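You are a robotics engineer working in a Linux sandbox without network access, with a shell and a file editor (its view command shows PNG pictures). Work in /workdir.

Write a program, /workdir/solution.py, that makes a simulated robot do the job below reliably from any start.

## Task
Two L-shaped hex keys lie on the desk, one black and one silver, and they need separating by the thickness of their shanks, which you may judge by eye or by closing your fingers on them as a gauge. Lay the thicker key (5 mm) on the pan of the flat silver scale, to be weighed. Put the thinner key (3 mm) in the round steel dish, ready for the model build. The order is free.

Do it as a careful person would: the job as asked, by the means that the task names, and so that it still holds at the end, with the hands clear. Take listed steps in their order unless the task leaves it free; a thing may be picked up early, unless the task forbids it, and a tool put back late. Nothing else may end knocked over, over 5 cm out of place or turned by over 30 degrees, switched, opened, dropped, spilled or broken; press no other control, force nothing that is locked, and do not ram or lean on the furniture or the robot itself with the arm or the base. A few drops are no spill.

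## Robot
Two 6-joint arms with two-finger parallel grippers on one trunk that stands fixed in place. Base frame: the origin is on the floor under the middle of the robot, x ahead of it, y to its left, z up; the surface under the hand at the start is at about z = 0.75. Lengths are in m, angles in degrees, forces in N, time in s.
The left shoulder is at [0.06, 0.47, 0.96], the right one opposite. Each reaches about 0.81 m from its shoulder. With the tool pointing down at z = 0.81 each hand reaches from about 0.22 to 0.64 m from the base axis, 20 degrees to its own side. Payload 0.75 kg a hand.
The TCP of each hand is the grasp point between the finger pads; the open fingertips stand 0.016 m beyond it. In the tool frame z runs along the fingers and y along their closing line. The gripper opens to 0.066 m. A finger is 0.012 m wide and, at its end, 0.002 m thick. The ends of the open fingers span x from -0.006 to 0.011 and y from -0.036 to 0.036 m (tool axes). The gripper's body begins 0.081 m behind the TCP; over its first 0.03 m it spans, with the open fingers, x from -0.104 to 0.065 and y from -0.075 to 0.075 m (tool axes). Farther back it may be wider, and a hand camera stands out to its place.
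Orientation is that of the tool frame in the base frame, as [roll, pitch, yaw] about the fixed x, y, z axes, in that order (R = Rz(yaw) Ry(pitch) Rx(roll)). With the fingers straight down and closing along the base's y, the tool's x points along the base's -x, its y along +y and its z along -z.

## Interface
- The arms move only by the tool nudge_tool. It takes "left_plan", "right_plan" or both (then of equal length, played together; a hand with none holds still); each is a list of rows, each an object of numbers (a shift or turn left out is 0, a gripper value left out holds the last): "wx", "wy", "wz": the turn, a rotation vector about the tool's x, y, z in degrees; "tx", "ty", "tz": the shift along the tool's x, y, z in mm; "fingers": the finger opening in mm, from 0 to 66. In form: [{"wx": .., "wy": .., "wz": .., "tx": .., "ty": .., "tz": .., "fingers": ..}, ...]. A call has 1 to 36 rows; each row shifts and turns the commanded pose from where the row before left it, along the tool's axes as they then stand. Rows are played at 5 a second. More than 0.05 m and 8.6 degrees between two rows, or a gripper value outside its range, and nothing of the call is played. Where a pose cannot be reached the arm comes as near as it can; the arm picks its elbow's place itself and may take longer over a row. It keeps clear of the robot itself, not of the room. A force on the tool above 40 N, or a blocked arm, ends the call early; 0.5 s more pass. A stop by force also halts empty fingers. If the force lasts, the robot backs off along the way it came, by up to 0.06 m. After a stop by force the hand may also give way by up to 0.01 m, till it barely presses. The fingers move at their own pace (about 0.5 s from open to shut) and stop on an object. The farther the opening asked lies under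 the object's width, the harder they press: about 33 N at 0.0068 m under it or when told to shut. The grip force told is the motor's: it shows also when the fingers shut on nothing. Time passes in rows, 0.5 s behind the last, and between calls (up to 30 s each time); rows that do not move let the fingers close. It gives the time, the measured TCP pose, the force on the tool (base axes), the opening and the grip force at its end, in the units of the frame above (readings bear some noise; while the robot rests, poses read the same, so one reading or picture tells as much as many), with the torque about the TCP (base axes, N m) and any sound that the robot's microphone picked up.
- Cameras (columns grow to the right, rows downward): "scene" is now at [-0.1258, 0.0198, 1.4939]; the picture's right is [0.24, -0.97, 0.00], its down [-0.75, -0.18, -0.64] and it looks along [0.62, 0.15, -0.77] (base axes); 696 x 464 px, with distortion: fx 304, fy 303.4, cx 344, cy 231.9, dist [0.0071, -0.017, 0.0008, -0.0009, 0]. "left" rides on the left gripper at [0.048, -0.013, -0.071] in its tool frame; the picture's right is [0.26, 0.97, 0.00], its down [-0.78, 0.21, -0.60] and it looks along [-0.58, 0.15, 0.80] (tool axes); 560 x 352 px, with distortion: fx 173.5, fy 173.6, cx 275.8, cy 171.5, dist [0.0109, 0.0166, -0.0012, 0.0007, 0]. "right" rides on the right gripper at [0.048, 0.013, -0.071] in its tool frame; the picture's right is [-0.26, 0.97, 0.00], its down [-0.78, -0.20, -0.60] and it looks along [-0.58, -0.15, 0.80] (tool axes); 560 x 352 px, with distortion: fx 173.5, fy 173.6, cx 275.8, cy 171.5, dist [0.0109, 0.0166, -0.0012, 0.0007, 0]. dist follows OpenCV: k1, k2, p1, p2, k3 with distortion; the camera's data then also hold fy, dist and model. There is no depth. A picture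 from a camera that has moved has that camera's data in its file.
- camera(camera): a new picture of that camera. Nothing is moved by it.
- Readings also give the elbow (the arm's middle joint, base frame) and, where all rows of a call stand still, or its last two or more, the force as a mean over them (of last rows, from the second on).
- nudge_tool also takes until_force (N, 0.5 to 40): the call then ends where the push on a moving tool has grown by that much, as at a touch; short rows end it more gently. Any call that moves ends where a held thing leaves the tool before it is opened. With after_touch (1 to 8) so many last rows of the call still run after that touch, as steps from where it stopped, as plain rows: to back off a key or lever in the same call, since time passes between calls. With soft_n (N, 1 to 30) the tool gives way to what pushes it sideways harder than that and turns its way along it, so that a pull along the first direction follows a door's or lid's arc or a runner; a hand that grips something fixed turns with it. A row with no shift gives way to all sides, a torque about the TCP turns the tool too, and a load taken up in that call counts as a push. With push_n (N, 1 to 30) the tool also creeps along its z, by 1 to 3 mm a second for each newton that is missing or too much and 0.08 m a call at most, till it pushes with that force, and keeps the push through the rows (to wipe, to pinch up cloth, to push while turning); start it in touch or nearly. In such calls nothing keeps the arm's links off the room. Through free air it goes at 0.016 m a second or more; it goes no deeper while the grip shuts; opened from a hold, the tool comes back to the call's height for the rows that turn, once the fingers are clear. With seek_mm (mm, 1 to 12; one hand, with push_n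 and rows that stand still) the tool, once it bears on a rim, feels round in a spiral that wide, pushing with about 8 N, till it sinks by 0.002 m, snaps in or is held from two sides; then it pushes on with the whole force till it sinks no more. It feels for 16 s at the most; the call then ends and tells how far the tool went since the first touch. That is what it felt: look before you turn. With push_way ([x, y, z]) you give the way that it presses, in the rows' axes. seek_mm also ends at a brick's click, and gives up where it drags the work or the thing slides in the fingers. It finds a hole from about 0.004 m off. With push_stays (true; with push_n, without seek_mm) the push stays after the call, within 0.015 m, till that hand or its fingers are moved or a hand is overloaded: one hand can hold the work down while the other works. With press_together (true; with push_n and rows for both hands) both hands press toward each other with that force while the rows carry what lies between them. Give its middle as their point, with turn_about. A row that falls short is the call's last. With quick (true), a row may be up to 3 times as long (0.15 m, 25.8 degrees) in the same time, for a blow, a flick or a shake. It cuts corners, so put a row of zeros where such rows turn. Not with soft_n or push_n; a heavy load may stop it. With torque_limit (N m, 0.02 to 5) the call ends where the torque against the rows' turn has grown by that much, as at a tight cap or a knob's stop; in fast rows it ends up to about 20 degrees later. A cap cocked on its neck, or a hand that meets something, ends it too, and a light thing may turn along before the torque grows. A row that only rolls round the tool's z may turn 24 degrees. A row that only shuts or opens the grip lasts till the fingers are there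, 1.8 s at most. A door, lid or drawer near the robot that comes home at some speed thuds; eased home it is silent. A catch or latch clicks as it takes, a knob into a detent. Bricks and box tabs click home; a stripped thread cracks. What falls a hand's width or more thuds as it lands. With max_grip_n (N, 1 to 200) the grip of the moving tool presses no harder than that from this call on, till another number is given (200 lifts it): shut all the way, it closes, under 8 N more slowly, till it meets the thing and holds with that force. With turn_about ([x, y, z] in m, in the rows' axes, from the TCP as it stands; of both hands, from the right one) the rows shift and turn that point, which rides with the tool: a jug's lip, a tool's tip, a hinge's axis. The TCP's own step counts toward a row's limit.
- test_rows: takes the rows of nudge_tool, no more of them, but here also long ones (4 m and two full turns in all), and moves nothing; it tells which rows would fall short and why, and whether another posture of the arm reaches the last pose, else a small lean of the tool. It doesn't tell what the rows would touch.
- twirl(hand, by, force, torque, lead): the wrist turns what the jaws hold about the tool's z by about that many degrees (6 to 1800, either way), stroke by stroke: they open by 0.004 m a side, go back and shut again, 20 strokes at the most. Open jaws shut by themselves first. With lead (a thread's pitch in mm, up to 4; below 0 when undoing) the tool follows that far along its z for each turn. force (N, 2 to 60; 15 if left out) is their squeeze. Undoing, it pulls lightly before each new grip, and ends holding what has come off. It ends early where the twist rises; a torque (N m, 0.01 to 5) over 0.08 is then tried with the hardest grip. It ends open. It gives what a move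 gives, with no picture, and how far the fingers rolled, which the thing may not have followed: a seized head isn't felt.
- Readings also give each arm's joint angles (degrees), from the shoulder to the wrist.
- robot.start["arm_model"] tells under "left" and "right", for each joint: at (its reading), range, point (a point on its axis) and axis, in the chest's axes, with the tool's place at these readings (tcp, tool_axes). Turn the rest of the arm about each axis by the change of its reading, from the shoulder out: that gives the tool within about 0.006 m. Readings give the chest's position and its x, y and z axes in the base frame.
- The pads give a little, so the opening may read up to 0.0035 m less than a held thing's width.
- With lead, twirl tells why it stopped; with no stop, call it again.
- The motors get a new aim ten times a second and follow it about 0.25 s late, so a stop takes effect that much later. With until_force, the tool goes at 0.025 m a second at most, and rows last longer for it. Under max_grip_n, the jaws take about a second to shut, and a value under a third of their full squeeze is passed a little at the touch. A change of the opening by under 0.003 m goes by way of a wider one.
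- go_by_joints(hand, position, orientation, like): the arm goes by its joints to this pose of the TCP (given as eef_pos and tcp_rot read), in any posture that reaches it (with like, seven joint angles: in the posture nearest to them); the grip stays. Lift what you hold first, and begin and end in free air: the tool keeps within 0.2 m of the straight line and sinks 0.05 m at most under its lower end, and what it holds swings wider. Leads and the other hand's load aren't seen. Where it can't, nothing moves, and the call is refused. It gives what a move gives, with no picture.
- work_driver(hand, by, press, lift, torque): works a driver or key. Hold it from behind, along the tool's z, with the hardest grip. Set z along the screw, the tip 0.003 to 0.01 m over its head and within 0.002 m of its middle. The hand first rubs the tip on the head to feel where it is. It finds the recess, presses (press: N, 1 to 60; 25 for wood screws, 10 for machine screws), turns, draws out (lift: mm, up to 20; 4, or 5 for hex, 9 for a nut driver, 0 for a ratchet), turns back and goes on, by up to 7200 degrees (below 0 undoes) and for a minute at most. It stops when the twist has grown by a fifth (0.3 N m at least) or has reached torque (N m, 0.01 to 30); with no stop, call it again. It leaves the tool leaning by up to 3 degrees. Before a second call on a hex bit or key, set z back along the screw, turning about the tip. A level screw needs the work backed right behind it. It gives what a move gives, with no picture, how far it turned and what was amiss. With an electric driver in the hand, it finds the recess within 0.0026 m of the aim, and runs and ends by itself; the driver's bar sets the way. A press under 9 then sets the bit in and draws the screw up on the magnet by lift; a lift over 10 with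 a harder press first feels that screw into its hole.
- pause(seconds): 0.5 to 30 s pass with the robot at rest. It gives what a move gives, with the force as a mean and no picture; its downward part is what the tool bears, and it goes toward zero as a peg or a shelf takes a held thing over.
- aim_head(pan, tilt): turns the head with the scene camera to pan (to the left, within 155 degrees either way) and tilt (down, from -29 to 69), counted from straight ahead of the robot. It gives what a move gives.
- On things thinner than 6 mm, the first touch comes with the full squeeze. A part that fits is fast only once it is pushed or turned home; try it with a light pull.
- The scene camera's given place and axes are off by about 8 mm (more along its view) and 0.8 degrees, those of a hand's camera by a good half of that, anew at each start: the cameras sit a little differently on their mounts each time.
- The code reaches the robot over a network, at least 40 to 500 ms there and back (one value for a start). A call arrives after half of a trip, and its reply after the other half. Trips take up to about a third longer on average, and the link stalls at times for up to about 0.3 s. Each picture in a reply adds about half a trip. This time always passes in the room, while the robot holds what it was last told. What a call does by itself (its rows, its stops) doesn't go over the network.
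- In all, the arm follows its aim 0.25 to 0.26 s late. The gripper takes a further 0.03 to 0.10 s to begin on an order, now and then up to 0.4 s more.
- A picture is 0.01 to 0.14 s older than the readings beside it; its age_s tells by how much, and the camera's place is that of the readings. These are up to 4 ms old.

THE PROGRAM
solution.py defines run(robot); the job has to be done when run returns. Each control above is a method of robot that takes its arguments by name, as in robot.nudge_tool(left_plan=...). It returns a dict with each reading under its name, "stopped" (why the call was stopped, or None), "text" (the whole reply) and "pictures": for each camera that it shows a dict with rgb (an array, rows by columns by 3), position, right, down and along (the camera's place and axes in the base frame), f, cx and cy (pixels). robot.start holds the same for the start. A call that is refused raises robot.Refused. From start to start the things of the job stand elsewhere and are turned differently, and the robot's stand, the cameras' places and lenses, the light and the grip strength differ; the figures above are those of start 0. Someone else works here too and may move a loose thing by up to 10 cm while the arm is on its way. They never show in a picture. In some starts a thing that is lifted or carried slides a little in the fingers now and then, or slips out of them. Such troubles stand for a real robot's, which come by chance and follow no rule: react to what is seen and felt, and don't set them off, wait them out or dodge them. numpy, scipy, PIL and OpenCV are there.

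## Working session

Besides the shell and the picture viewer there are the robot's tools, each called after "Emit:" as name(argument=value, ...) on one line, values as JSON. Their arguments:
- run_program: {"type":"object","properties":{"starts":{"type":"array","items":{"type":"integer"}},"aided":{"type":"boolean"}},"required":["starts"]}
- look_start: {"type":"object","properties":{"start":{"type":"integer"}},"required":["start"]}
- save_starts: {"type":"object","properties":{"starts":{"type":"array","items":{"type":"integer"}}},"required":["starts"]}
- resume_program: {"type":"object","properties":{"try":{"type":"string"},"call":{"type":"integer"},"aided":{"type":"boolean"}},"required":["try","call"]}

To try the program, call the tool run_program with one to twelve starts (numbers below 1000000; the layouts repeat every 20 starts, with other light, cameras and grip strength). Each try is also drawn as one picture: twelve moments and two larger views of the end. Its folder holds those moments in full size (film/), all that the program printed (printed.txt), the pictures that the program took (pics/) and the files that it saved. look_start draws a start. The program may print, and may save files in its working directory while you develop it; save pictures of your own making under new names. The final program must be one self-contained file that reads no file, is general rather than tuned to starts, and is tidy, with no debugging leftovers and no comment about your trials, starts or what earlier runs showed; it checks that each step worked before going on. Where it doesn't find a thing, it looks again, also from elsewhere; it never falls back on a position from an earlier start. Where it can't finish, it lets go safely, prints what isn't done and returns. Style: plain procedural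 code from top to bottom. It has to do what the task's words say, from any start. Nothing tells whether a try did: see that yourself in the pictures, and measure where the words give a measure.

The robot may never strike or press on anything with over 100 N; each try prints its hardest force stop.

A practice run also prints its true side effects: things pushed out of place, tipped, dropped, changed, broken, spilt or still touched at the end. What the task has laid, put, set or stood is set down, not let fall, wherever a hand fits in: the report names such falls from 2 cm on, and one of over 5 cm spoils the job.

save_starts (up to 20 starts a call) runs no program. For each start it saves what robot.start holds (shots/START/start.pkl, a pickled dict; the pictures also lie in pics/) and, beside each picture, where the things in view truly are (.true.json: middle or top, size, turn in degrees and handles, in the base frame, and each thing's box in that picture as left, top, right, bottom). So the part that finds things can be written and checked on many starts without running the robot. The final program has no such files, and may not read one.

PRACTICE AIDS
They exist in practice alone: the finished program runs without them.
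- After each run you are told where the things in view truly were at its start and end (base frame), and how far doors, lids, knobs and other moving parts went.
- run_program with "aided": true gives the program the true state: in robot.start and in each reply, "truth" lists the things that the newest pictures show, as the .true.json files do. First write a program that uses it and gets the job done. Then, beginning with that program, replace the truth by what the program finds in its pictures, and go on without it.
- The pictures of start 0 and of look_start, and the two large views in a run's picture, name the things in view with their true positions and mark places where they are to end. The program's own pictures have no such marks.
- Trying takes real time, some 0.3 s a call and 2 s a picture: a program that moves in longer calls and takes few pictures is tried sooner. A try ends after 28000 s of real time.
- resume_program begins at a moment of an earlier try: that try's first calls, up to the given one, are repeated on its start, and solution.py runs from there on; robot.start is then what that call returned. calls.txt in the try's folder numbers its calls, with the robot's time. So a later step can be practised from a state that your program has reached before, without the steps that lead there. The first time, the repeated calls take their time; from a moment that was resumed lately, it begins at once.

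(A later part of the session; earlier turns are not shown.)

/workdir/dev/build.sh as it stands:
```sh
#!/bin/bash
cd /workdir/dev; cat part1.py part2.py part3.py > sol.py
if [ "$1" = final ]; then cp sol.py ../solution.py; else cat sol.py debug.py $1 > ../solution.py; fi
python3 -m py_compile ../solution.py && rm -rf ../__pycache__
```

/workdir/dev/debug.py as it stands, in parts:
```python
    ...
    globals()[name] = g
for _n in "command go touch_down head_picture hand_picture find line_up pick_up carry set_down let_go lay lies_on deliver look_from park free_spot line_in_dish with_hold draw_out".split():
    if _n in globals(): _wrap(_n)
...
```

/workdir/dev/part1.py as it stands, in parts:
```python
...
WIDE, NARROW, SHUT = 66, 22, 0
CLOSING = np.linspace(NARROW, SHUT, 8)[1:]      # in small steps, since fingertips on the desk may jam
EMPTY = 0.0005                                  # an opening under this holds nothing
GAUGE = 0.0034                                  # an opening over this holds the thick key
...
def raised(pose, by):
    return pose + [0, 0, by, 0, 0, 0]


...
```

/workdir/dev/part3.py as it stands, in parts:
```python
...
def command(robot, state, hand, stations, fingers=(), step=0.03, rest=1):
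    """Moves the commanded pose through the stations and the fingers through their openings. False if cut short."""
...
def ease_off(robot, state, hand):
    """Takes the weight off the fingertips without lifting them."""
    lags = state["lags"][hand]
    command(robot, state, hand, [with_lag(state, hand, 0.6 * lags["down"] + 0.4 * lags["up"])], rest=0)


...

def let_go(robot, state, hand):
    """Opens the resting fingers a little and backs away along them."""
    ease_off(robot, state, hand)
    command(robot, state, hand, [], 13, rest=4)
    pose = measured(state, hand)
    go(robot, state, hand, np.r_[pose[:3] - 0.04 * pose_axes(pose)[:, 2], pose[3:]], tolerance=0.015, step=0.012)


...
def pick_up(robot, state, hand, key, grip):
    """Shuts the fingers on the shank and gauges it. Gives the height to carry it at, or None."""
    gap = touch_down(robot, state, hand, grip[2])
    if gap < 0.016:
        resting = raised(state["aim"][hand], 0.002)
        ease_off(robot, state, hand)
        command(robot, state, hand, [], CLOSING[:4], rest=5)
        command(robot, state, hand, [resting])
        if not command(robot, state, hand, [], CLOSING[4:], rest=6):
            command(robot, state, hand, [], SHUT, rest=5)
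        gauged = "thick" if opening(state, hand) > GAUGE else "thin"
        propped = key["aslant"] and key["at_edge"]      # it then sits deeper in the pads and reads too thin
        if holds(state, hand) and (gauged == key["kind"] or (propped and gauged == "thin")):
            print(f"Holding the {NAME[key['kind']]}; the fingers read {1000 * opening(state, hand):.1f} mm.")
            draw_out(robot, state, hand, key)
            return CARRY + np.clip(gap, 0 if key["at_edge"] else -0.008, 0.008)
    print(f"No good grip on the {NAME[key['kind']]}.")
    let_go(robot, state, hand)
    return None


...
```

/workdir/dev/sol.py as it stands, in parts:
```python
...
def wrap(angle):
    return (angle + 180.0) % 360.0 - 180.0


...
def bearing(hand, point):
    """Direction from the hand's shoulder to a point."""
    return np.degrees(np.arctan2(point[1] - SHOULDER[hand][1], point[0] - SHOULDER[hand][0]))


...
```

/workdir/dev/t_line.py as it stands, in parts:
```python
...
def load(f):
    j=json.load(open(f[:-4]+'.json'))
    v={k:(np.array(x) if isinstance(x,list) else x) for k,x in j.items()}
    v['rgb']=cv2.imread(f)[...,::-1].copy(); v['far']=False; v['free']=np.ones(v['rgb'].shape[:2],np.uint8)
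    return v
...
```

```bash
cd /workdir/dev && cat > t_close.py <<'EOF'
import pickle,glob,sys,numpy as np
from sol import bearing,wrap,unit
for p in sys.argv[1:]:
  for f in sorted(glob.glob(f'/workdir/runs/{p}_*/log.pkl')):
    log=pickle.load(open(f,'rb')); st=[]; seq=None
    for e in log:
        if e[0]=='in':
            st.append(e[1])
            if e[1]=='pick_up': seq=[]; kind=e[2][1]['kind']
            continue
        st.pop()
        if st and st[-1]=='pick_up' and e[1] in('touch_down','command'):
            h=e[2][0]; s=e[4]; m=s['meas'][h]
            seq.append((m[2]*1000,s['reading'][h+'_wrist_force'][2],s['reading'][h+'_gripper_width']*1000,'S' if s['stopped'] else ''))
        if e[1]=='pick_up':
            z0=seq[0][0]
            print(f.split('/')[-2][:3],f.split('start')[-1][:-8].rjust(4),kind[:5].ljust(5),'ok' if e[3] else 'NO',' '.join(f"{z-z0:+.1f}/{F:2.0f}{S}" for z,F,w,S in seq[1:]),f"w={seq[-1][2]:.1f} turn={wrap(m[3]-bearing(h,m)):.0f}")
EOF
python3 t_close.py 009 010 014 019
```

```text
009   21 thin  ok -0.0/ 4 -0.0/ 0 -0.1/10 -0.1/13 w=2.1 turn=-14
009   21 thick ok -0.0/ 3 +0.1/-1 -0.0/ 8 -0.3/13 w=4.8 turn=-67
009   24 thick ok +0.2/ 7 +0.2/ 0 -0.2/12 -0.2/12 w=4.6 turn=38
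009   24 thin  ok +0.3/ 7 +0.4/ 1 +0.1/ 9 -0.0/ 7 w=2.0 turn=-72
009   24 thick ok +0.3/ 3 +0.5/-0 +0.1/10 +0.1/13 w=4.6 turn=18
009   24 thick ok +0.6/ 8 +0.4/ 3 +0.1/10 +0.1/12 w=4.6 turn=15
009   25 thin  ok +0.1/ 7 -0.1/ 6 -0.2/15 -0.2/15 w=2.2 turn=-40
009   25 thick ok +0.5/ 2 +0.9/ 0 -0.1/ 9 -0.3/12 w=4.8 turn=-87
009   30 thin  ok -0.0/16 -0.5/ 3 -0.6/14 -0.6/14 w=1.8 turn=75
009   30 thick ok +0.1/11 -0.5/ 6 -0.6/ 8 -0.6/10 w=4.6 turn=31
010   40 thick ok +0.0/ 2 -0.0/ 1 -0.2/ 6 -0.3/ 6 w=4.8 turn=33
010   40 thin  ok +0.3/ 3 +0.2/ 2 -0.1/ 8 +0.1/10 w=2.1 turn=-37
010   43 thick ok +2.7/ 1 +0.2/ 1 +0.1/10 -0.1/ 9 w=4.9 turn=25
010   43 thin  ok +0.0/ 5 -0.1/ 0 -0.4/11 -0.3/10 w=2.1 turn=-29
010   46 thick ok +0.1/ 4 +0.3/ 1 +0.2/ 8 +0.1/ 8 w=4.6 turn=-35
010   46 thin  ok -0.1/ 8 +0.1/ 3 +0.1/ 8 +0.1/ 8 w=2.1 turn=33
010   47 thick ok +2.6/ 2 +1.8/ 0 -0.4/ 5 -0.4/ 6 w=4.8 turn=24
010   47 thin  ok -0.1/ 5 +0.1/ 0 +0.1/ 9 -0.0/ 9 w=2.0 turn=1
010   48 thin  ok +0.2/ 6 +0.1/ 1 -0.2/13 -0.0/11 w=2.1 turn=-63
010   48 thick ok +0.2/ 1 +0.2/ 1 -0.0/ 8 -0.0/ 8 w=4.8 turn=-60
010   48 thick ok +0.1/ 3 -0.0/-1 -0.0/ 6 +0.0/ 5 w=4.8 turn=-59
010   49 thick ok -0.1/ 0 -0.1/ 1 -0.1/12 -0.0/11 w=4.8 turn=-2
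010   49 thin  ok +0.8/ 1 -0.1/ 2 -0.1/ 8 -0.4/ 8 w=1.9 turn=-39
010   51 thick ok -0.0/ 6 -0.0/ 0 -0.3/10 -0.1/ 8 w=4.7 turn=11
010   51 thin  ok -0.2/ 6 +0.0/ 2 -0.1/11 -0.1/ 9 w=2.0 turn=-80
010   52 thick ok -0.0/ 6 -0.2/ 0 -0.2/ 8 -0.2/13 w=4.8 turn=58
010   52 thin  ok -0.2/ 4 -0.0/ 0 +0.1/ 7 +0.1/11 w=2.0 turn=32
014   62 thick ok +0.1/ 4 +0.6/-1 +0.3/11 +0.3/ 7 w=4.7 turn=-22
014   62 thin  ok +0.0/ 3 +0.1/-1 -0.0/10 -0.1/ 9 w=2.1 turn=65
014   64 thick ok +0.2/ 0 +0.3/-2 -0.0/ 6 -0.1/ 8 w=4.8 turn=37
014   64 thin  ok -0.1/ 2 -0.0/-1 -0.3/ 8 -0.5/ 8 w=1.9 turn=-12
014   64 thick ok +0.2/ 4 +0.5/-2 +0.3/11 +0.3/11 w=4.8 turn=38
014   67 thin  ok -0.1/ 6 +0.1/ 0 +0.2/ 7 +0.1/ 7 w=2.0 turn=0
014   67 thick ok +0.0/ 4 +0.2/-1 -0.3/10 -0.4/12 w=4.7 turn=70
014   73 thick ok +0.0/ 7 -0.3/ 2 -0.2/10 -0.3/12 w=4.9 turn=46
014   73 thin  ok +0.8/ 1 +0.6/ 0 +0.1/11 -0.0/ 8 w=1.9 turn=18
014   74 thick ok +0.2/ 6 +0.2/ 2 -0.2/10 -0.4/11 w=4.8 turn=5
014   74 thin  ok +0.2/ 1 -0.0/-1 -0.3/10 -0.2/11 w=2.0 turn=2
014   75 thick ok +0.0/ 4 +0.1/-0 -0.2/ 6 -0.2/ 8 w=4.6 turn=22
014   75 thin  ok +0.9/-0 +1.7/-1 +0.1/ 7 -0.1/ 9 w=2.0 turn=75
014   76 thin  ok +0.0/ 1 +0.2/-1 -0.3/10 -0.5/10 w=2.0 turn=-1
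014   76 thick ok -0.1/ 4 -0.3/ 3 -0.3/ 9 -0.3/10 w=4.8 turn=79
014   77 thick ok +0.0/ 5 +0.1/-0 -0.0/10 -0.0/10 w=4.8 turn=-28
014   77 thin  ok +0.1/ 4 +0.3/ 0 -0.0/11 -0.0/ 9 w=1.9 turn=32
014   78 thick ok +0.0/ 2 +0.1/ 7 +0.1/15 +0.1/14 w=4.6 turn=90
014   78 thin  ok +0.6/-1 +1.6/-2 +0.3/ 6 +0.3/ 8 w=2.0 turn=-50
014   79 thick ok +0.2/ 5 -0.2/ 3 -0.3/12 -0.3/10 w=4.7 turn=10
014   79 thin  ok -0.1/ 6 +0.1/ 1 +0.1/ 9 -0.0/11 w=2.0 turn=45
014   79 thick ok +0.1/ 7 -0.1/ 2 -0.5/ 7 -0.4/ 8 w=4.7 turn=-30
019 1010 thin  ok +0.0/ 4 -0.2/ 1 -0.3/ 7 +0.4/14 w=1.9 turn=74
019 1010 thick ok +0.1/10 -0.0/ 4 -0.3/ 8 -0.4/10 w=4.8 turn=31
019 1019 thick ok +0.1/ 7 -0.1/ 2 -0.3/12 -0.5/12 w=4.8 turn=11
019 1019 thin  ok -0.0/-2 +0.6/ 1 -0.0/ 8 -0.0/10 w=2.1 turn=46
019 1030 thin  ok +0.0/ 5 -0.0/ 2 +0.1/ 3 +0.3/ 7 w=1.8 turn=75
019 1030 thick ok +0.2/ 1 +0.3/-1 -0.6/ 6 -0.6/ 6 w=4.8 turn=19
019 1050 thin  ok +0.1/ 7 +0.1/12 -0.0/14 +0.2/ 1S +0.2/ 1 w=2.2 turn=74
019 1050 thick ok +0.1/11 -0.0/ 3 -0.5/11 -0.6/12 w=5.0 turn=25
```

```bash
cd /workdir && cat > solution.py <<'EOF'
import numpy as np
def show(r):
    print(r["time_s"], r["stopped"], r["right_eef_pos"], r["right_tcp_rot"], r["right_wrist_force"], r["right_gripper_width"], r["right_gripper_force"])
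def run(robot):
    C = np.linspace(22, 0, 8)[1:]
    show(robot.start)
    show(robot.nudge_tool(right_plan=[{"fingers": float(w)} for w in C[:4]]+[{}]))
    show(robot.nudge_tool(right_plan=[{"tz": 3}, {}]))
    show(robot.nudge_tool(right_plan=[{"tz": -2}]))
    show(robot.nudge_tool(right_plan=[{"fingers": float(w)} for w in C[4:6]]+[{}]))
    show(robot.nudge_tool(right_plan=[{"fingers": 0}]+[{}]*2))
    show(robot.nudge_tool(right_plan=[{"tz": -10}]*3+[{}]))
EOF
```

```text
(no output)
```

Emit:
resume_program(try="018_start1010", call=62)

```text
start 1010: the program ran to its end; ended at 94 s after 6 calls; force stops 1, the hardest at 40 N; side effects: big hex key is still touched; picture: runs/031_start1010/film.png
truly, at the start (base frame, m): 5 mm black hex key middle [0.326, -0.023, 0.752], turned -90.0 degrees; parts scale pan top [0.479, -0.239, 0.768], turned -135.0 degrees; 3 mm silver hex key middle [0.257, -0.279, 0.751], turned -51.0 degrees; steel parts dish middle [0.262, -0.432, 0.76], turned -179.0 degrees; parts scale tare button middle [0.367, -0.204, 0.769], slid to -0.0 (shut 0.0, open 0.002); steel washer middle [0.288, -0.429, 0.755], turned -139.0 degrees; steel washer middle [0.284, -0.45, 0.755], turned -180.0 degrees; parts scale middle [0.467, -0.226, 0.759], turned -135.0 degrees; gearbox cover middle [0.429, -0.544, 0.761], turned 131.0 degrees; drive shaft middle [0.204, -0.614, 0.753], turned -139.0 degrees; drive shaft middle [0.219, -0.629, 0.753], turned -129.0 degrees; model rear wing middle [0.276, -0.7, 0.781], turned -51.0 degrees; right suspension arm middle [0.644, -0.476, 0.779], turned to -0.0 degrees (shut 0.0, open 22.0); small screwdriver middle [0.707, -0.121, 0.758], turned -38.0 degrees
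truly, at the end (base frame, m): 5 mm black hex key middle [0.482, -0.238, 0.77], turned -113.0 degrees; parts scale pan top [0.479, -0.239, 0.768], turned -135.0 degrees; 3 mm silver hex key middle [0.259, -0.282, 0.765], turned -50.0 degrees; steel parts dish middle [0.262, -0.432, 0.76], turned -179.0 degrees; parts scale tare button middle [0.367, -0.204, 0.769], slid to -0.0 (shut 0.0, open 0.002); parts scale middle [0.466, -0.226, 0.759], turned -135.0 degrees; gearbox cover middle [0.429, -0.544, 0.761], turned 131.0 degrees; drive shaft middle [0.219, -0.629, 0.753], turned -129.0 degrees; model rear wing middle [0.276, -0.7, 0.781], turned -51.0 degrees; right suspension arm middle [0.644, -0.476, 0.779], turned to -0.0 degrees (shut 0.0, open 22.0)
truly, parts that move: parts scale tare button slides from 0 (shut) to 2 (open) mm: -0 at the start, -0 to -0 on the way, -0 at the end; right suspension arm turns from 0 (shut) to 22 (open) degrees: -0 at the start, -0 to -0 on the way, -0 at the end
85.0 None [0.2475, -0.2742, 0.7703] [178.6, 11.9, -59.9] [-0.3, -7.0, 12.6] 0.0228 4.5
87.2 None [0.2489, -0.2734, 0.7709] [179.1, 12.0, -60.0] [-1.9, -4.1, 2.2] 0.0101 0.1
88.3 None [0.2496, -0.2721, 0.7704] [179.5, 11.9, -59.9] [-2.0, -6.1, 10.4] 0.0103 0.8
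89.2 None [0.2496, -0.2721, 0.7703] [179.5, 11.9, -59.9] [-1.9, -5.8, 4.4] 0.0106 1.5
91.5 None [0.2471, -0.2743, 0.7703] [178.7, 12.0, -60.1] [-4.8, -7.0, 13.5] 0.0046 5.3
92.5 stopped in row 1 (right hand): the force on the tool passed its limit at 40 N (the readings are from after the stop); the commanded pose is now the measured one [0.2466, -0.2738, 0.7707] [178.8, 11.9, -59.6] [2.4, 1.5, 1.2] 0.0029 2.8
93.8 stopped in row 4 (right hand): the held thing left the tool; the commanded pose is now the measured one [0.2465, -0.2782, 0.7796] [178.0, 12.0, -60.3] [-2.4, -4.2, 5.8] 0.0029 2.2
```

```bash
cd /workdir && cat > solution.py <<'EOF'
import numpy as np
def show(r):
    print(r["time_s"], r["stopped"], r["right_eef_pos"], r["right_tcp_rot"], r["right_wrist_force"], r["right_gripper_width"], r["right_gripper_force"])
def run(robot):
    show(robot.start)
    show(robot.nudge_tool(right_plan=[{"fingers": float(w)} for w in (18.5, 15, 12, 8.8)]+[{}]))
    show(robot.nudge_tool(right_plan=[{"tz": 3}, {}]))
    show(robot.nudge_tool(right_plan=[{"fingers": float(w)} for w in (5.4, 2.0)]+[{}]))
    show(robot.nudge_tool(right_plan=[{"tz": -3}]))
    show(robot.nudge_tool(right_plan=[{"tz": -2}]))
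    show(robot.nudge_tool(right_plan=[{"fingers": 0}]+[{}]*2))
    show(robot.nudge_tool(right_plan=[{"tz": -10}]*3+[{}]))
EOF
```

```text
(no output)
```

Emit:
resume_program(try="018_start1010", call=62)

```text
start 1010: the program ran to its end; ended at 100 s after 7 calls; force stops 0; side effects: big hex key is still touched; picture: runs/032_start1010/film.png
truly, at the start (base frame, m): 5 mm black hex key middle [0.326, -0.023, 0.752], turned -90.0 degrees; parts scale pan top [0.479, -0.239, 0.768], turned -135.0 degrees; 3 mm silver hex key middle [0.257, -0.279, 0.751], turned -51.0 degrees; steel parts dish middle [0.262, -0.432, 0.76], turned -179.0 degrees; parts scale tare button middle [0.367, -0.204, 0.769], slid to -0.0 (shut 0.0, open 0.002); steel washer middle [0.288, -0.429, 0.755], turned -139.0 degrees; steel washer middle [0.284, -0.45, 0.755], turned -180.0 degrees; parts scale middle [0.467, -0.226, 0.759], turned -135.0 degrees; gearbox cover middle [0.429, -0.544, 0.761], turned 131.0 degrees; drive shaft middle [0.204, -0.614, 0.753], turned -139.0 degrees; drive shaft middle [0.219, -0.629, 0.753], turned -129.0 degrees; model rear wing middle [0.276, -0.7, 0.781], turned -51.0 degrees; right suspension arm middle [0.644, -0.476, 0.779], turned to -0.0 degrees (shut 0.0, open 22.0); small screwdriver middle [0.707, -0.121, 0.758], turned -38.0 degrees
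truly, at the end (base frame, m): 5 mm black hex key middle [0.482, -0.238, 0.77], turned -113.0 degrees; parts scale pan top [0.479, -0.239, 0.768], turned -135.0 degrees; 3 mm silver hex key middle [0.263, -0.284, 0.781], turned -50.0 degrees; steel parts dish middle [0.262, -0.432, 0.76], turned -179.0 degrees; parts scale tare button middle [0.367, -0.204, 0.769], slid to -0.0 (shut 0.0, open 0.002); parts scale middle [0.466, -0.226, 0.759], turned -135.0 degrees; gearbox cover middle [0.429, -0.544, 0.761], turned 131.0 degrees; drive shaft middle [0.219, -0.629, 0.753], turned -129.0 degrees; model rear wing middle [0.276, -0.7, 0.781], turned -51.0 degrees; right suspension arm middle [0.644, -0.476, 0.779], turned to -0.0 degrees (shut 0.0, open 22.0)
truly, parts that move: parts scale tare button slides from 0 (shut) to 2 (open) mm: -0 at the start, -0 to -0 on the way, -0 at the end; right suspension arm turns from 0 (shut) to 22 (open) degrees: -0 at the start, -0 to -0 on the way, -0 at the end
85.0 None [0.2475, -0.2742, 0.7703] [178.6, 11.9, -59.9] [-0.3, -7.0, 12.6] 0.0228 4.5
86.7 None [0.2479, -0.2742, 0.7706] [178.9, 12.0, -59.8] [-6.5, -5.8, 3.9] 0.0082 0.1
87.8 None [0.2492, -0.2726, 0.7703] [179.4, 11.9, -59.8] [-5.1, -8.3, 13.3] 0.0086 1.6
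90.1 None [0.2476, -0.2741, 0.7701] [178.9, 12.2, -59.9] [-5.7, -10.3, 22.3] 0.0043 7.1
91.6 None [0.2484, -0.2735, 0.7705] [179.1, 12.0, -60.0] [-3.9, -4.5, 2.9] 0.0029 4.0
92.5 None [0.2484, -0.2736, 0.7705] [179.1, 11.9, -59.9] [-2.3, -2.1, -3.4] 0.0029 4.0
98.6 None [0.2489, -0.2733, 0.7709] [179.1, 11.9, -59.8] [-1.2, -1.3, -2.9] 0.0026 3.8
100.1 None [0.2486, -0.2802, 0.7956] [178.2, 11.8, -59.9] [-2.5, 0.0, -10.7] 0.0026 4.0
```

```bash
cd /workdir/dev && python3 - <<'EOF'
def sub(f,a,b):
    s=open(f).read(); assert s.count(a)==1,(f,a,s.count(a)); open(f,'w').write(s.replace(a,b))
def where(a): 
    fs=[f for f in ('part1.py','part2.py','part3.py') if a in open(f).read()]; assert len(fs)==1,(a,fs); return fs[0]
def S(a,b): sub(where(a),a,b)
S('''CLOSING = np.linspace(NARROW, SHUT, 8)[1:]      # in small steps, since fingertips on the desk may jam
''','''CLOSING = (18.4, 14.8, 11.2, 7.6, 4.0)          # steps from narrow to nearly shut
''')
S('''        resting = raised(state["aim"][hand], 0.002)
        ease_off(robot, state, hand)
        command(robot, state, hand, [], CLOSING[:4], rest=5)
        command(robot, state, hand, [resting])
        if not command(robot, state, hand, [], CLOSING[4:], rest=6):
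            command(robot, state, hand, [], SHUT, rest=5)
''','''        pinch(robot, state, hand)
''')
S('''def let_go(robot, state, hand):''','''def pinch(robot, state, hand):
    """Shuts the resting fingers. They can jam on the desk, so the full squeeze comes last and under little load."""
    resting = raised(state["aim"][hand], 0.002)
    ease_off(robot, state, hand)
    command(robot, state, hand, [], CLOSING[:3], rest=4)
    command(robot, state, hand, [resting])
    command(robot, state, hand, [], CLOSING[3:], rest=3)
    load = state["reading"][hand + "_wrist_force"][2]
    command(robot, state, hand, [raised(state["aim"][hand], np.clip(0.0002 * load, 0, 0.004))])
    if not command(robot, state, hand, [], SHUT, rest=4):
        command(robot, state, hand, [], SHUT, rest=4)


def let_go(robot, state, hand):''')
EOF
sed -i "s/lay lies_on deliver/lay lies_on pinch deliver/" debug.py
sed -i "s/if st and st\[-1\]=='pick_up' and/if st and st[-1] in ('pick_up','pinch') and/; s/f\"w={seq\[-1\]\[2\]:.1f} turn/f\"w={seq[-3][2]:.1f} {seq[-2][2]:.1f} {seq[-1][2]:.1f} grip {s['reading'][h+'_gripper_force']} turn/" t_close.py
./build.sh; cat t_close.py | tail -4
```

```text
            seq.append((m[2]*1000,s['reading'][h+'_wrist_force'][2],s['reading'][h+'_gripper_width']*1000,'S' if s['stopped'] else ''))
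        if e[1]=='pick_up':
            z0=seq[0][0]
            print(f.split('/')[-2][:3],f.split('start')[-1][:-8].rjust(4),kind[:5].ljust(5),'ok' if e[3] else 'NO',' '.join(f"{z-z0:+.1f}/{F:2.0f}{S}" for z,F,w,S in seq[1:]),f"w={seq[-3][2]:.1f} {seq[-2][2]:.1f} {seq[-1][2]:.1f} grip {s['reading'][h+'_gripper_force']} turn={wrap(m[3]-bearing(h,m)):.0f}")
```

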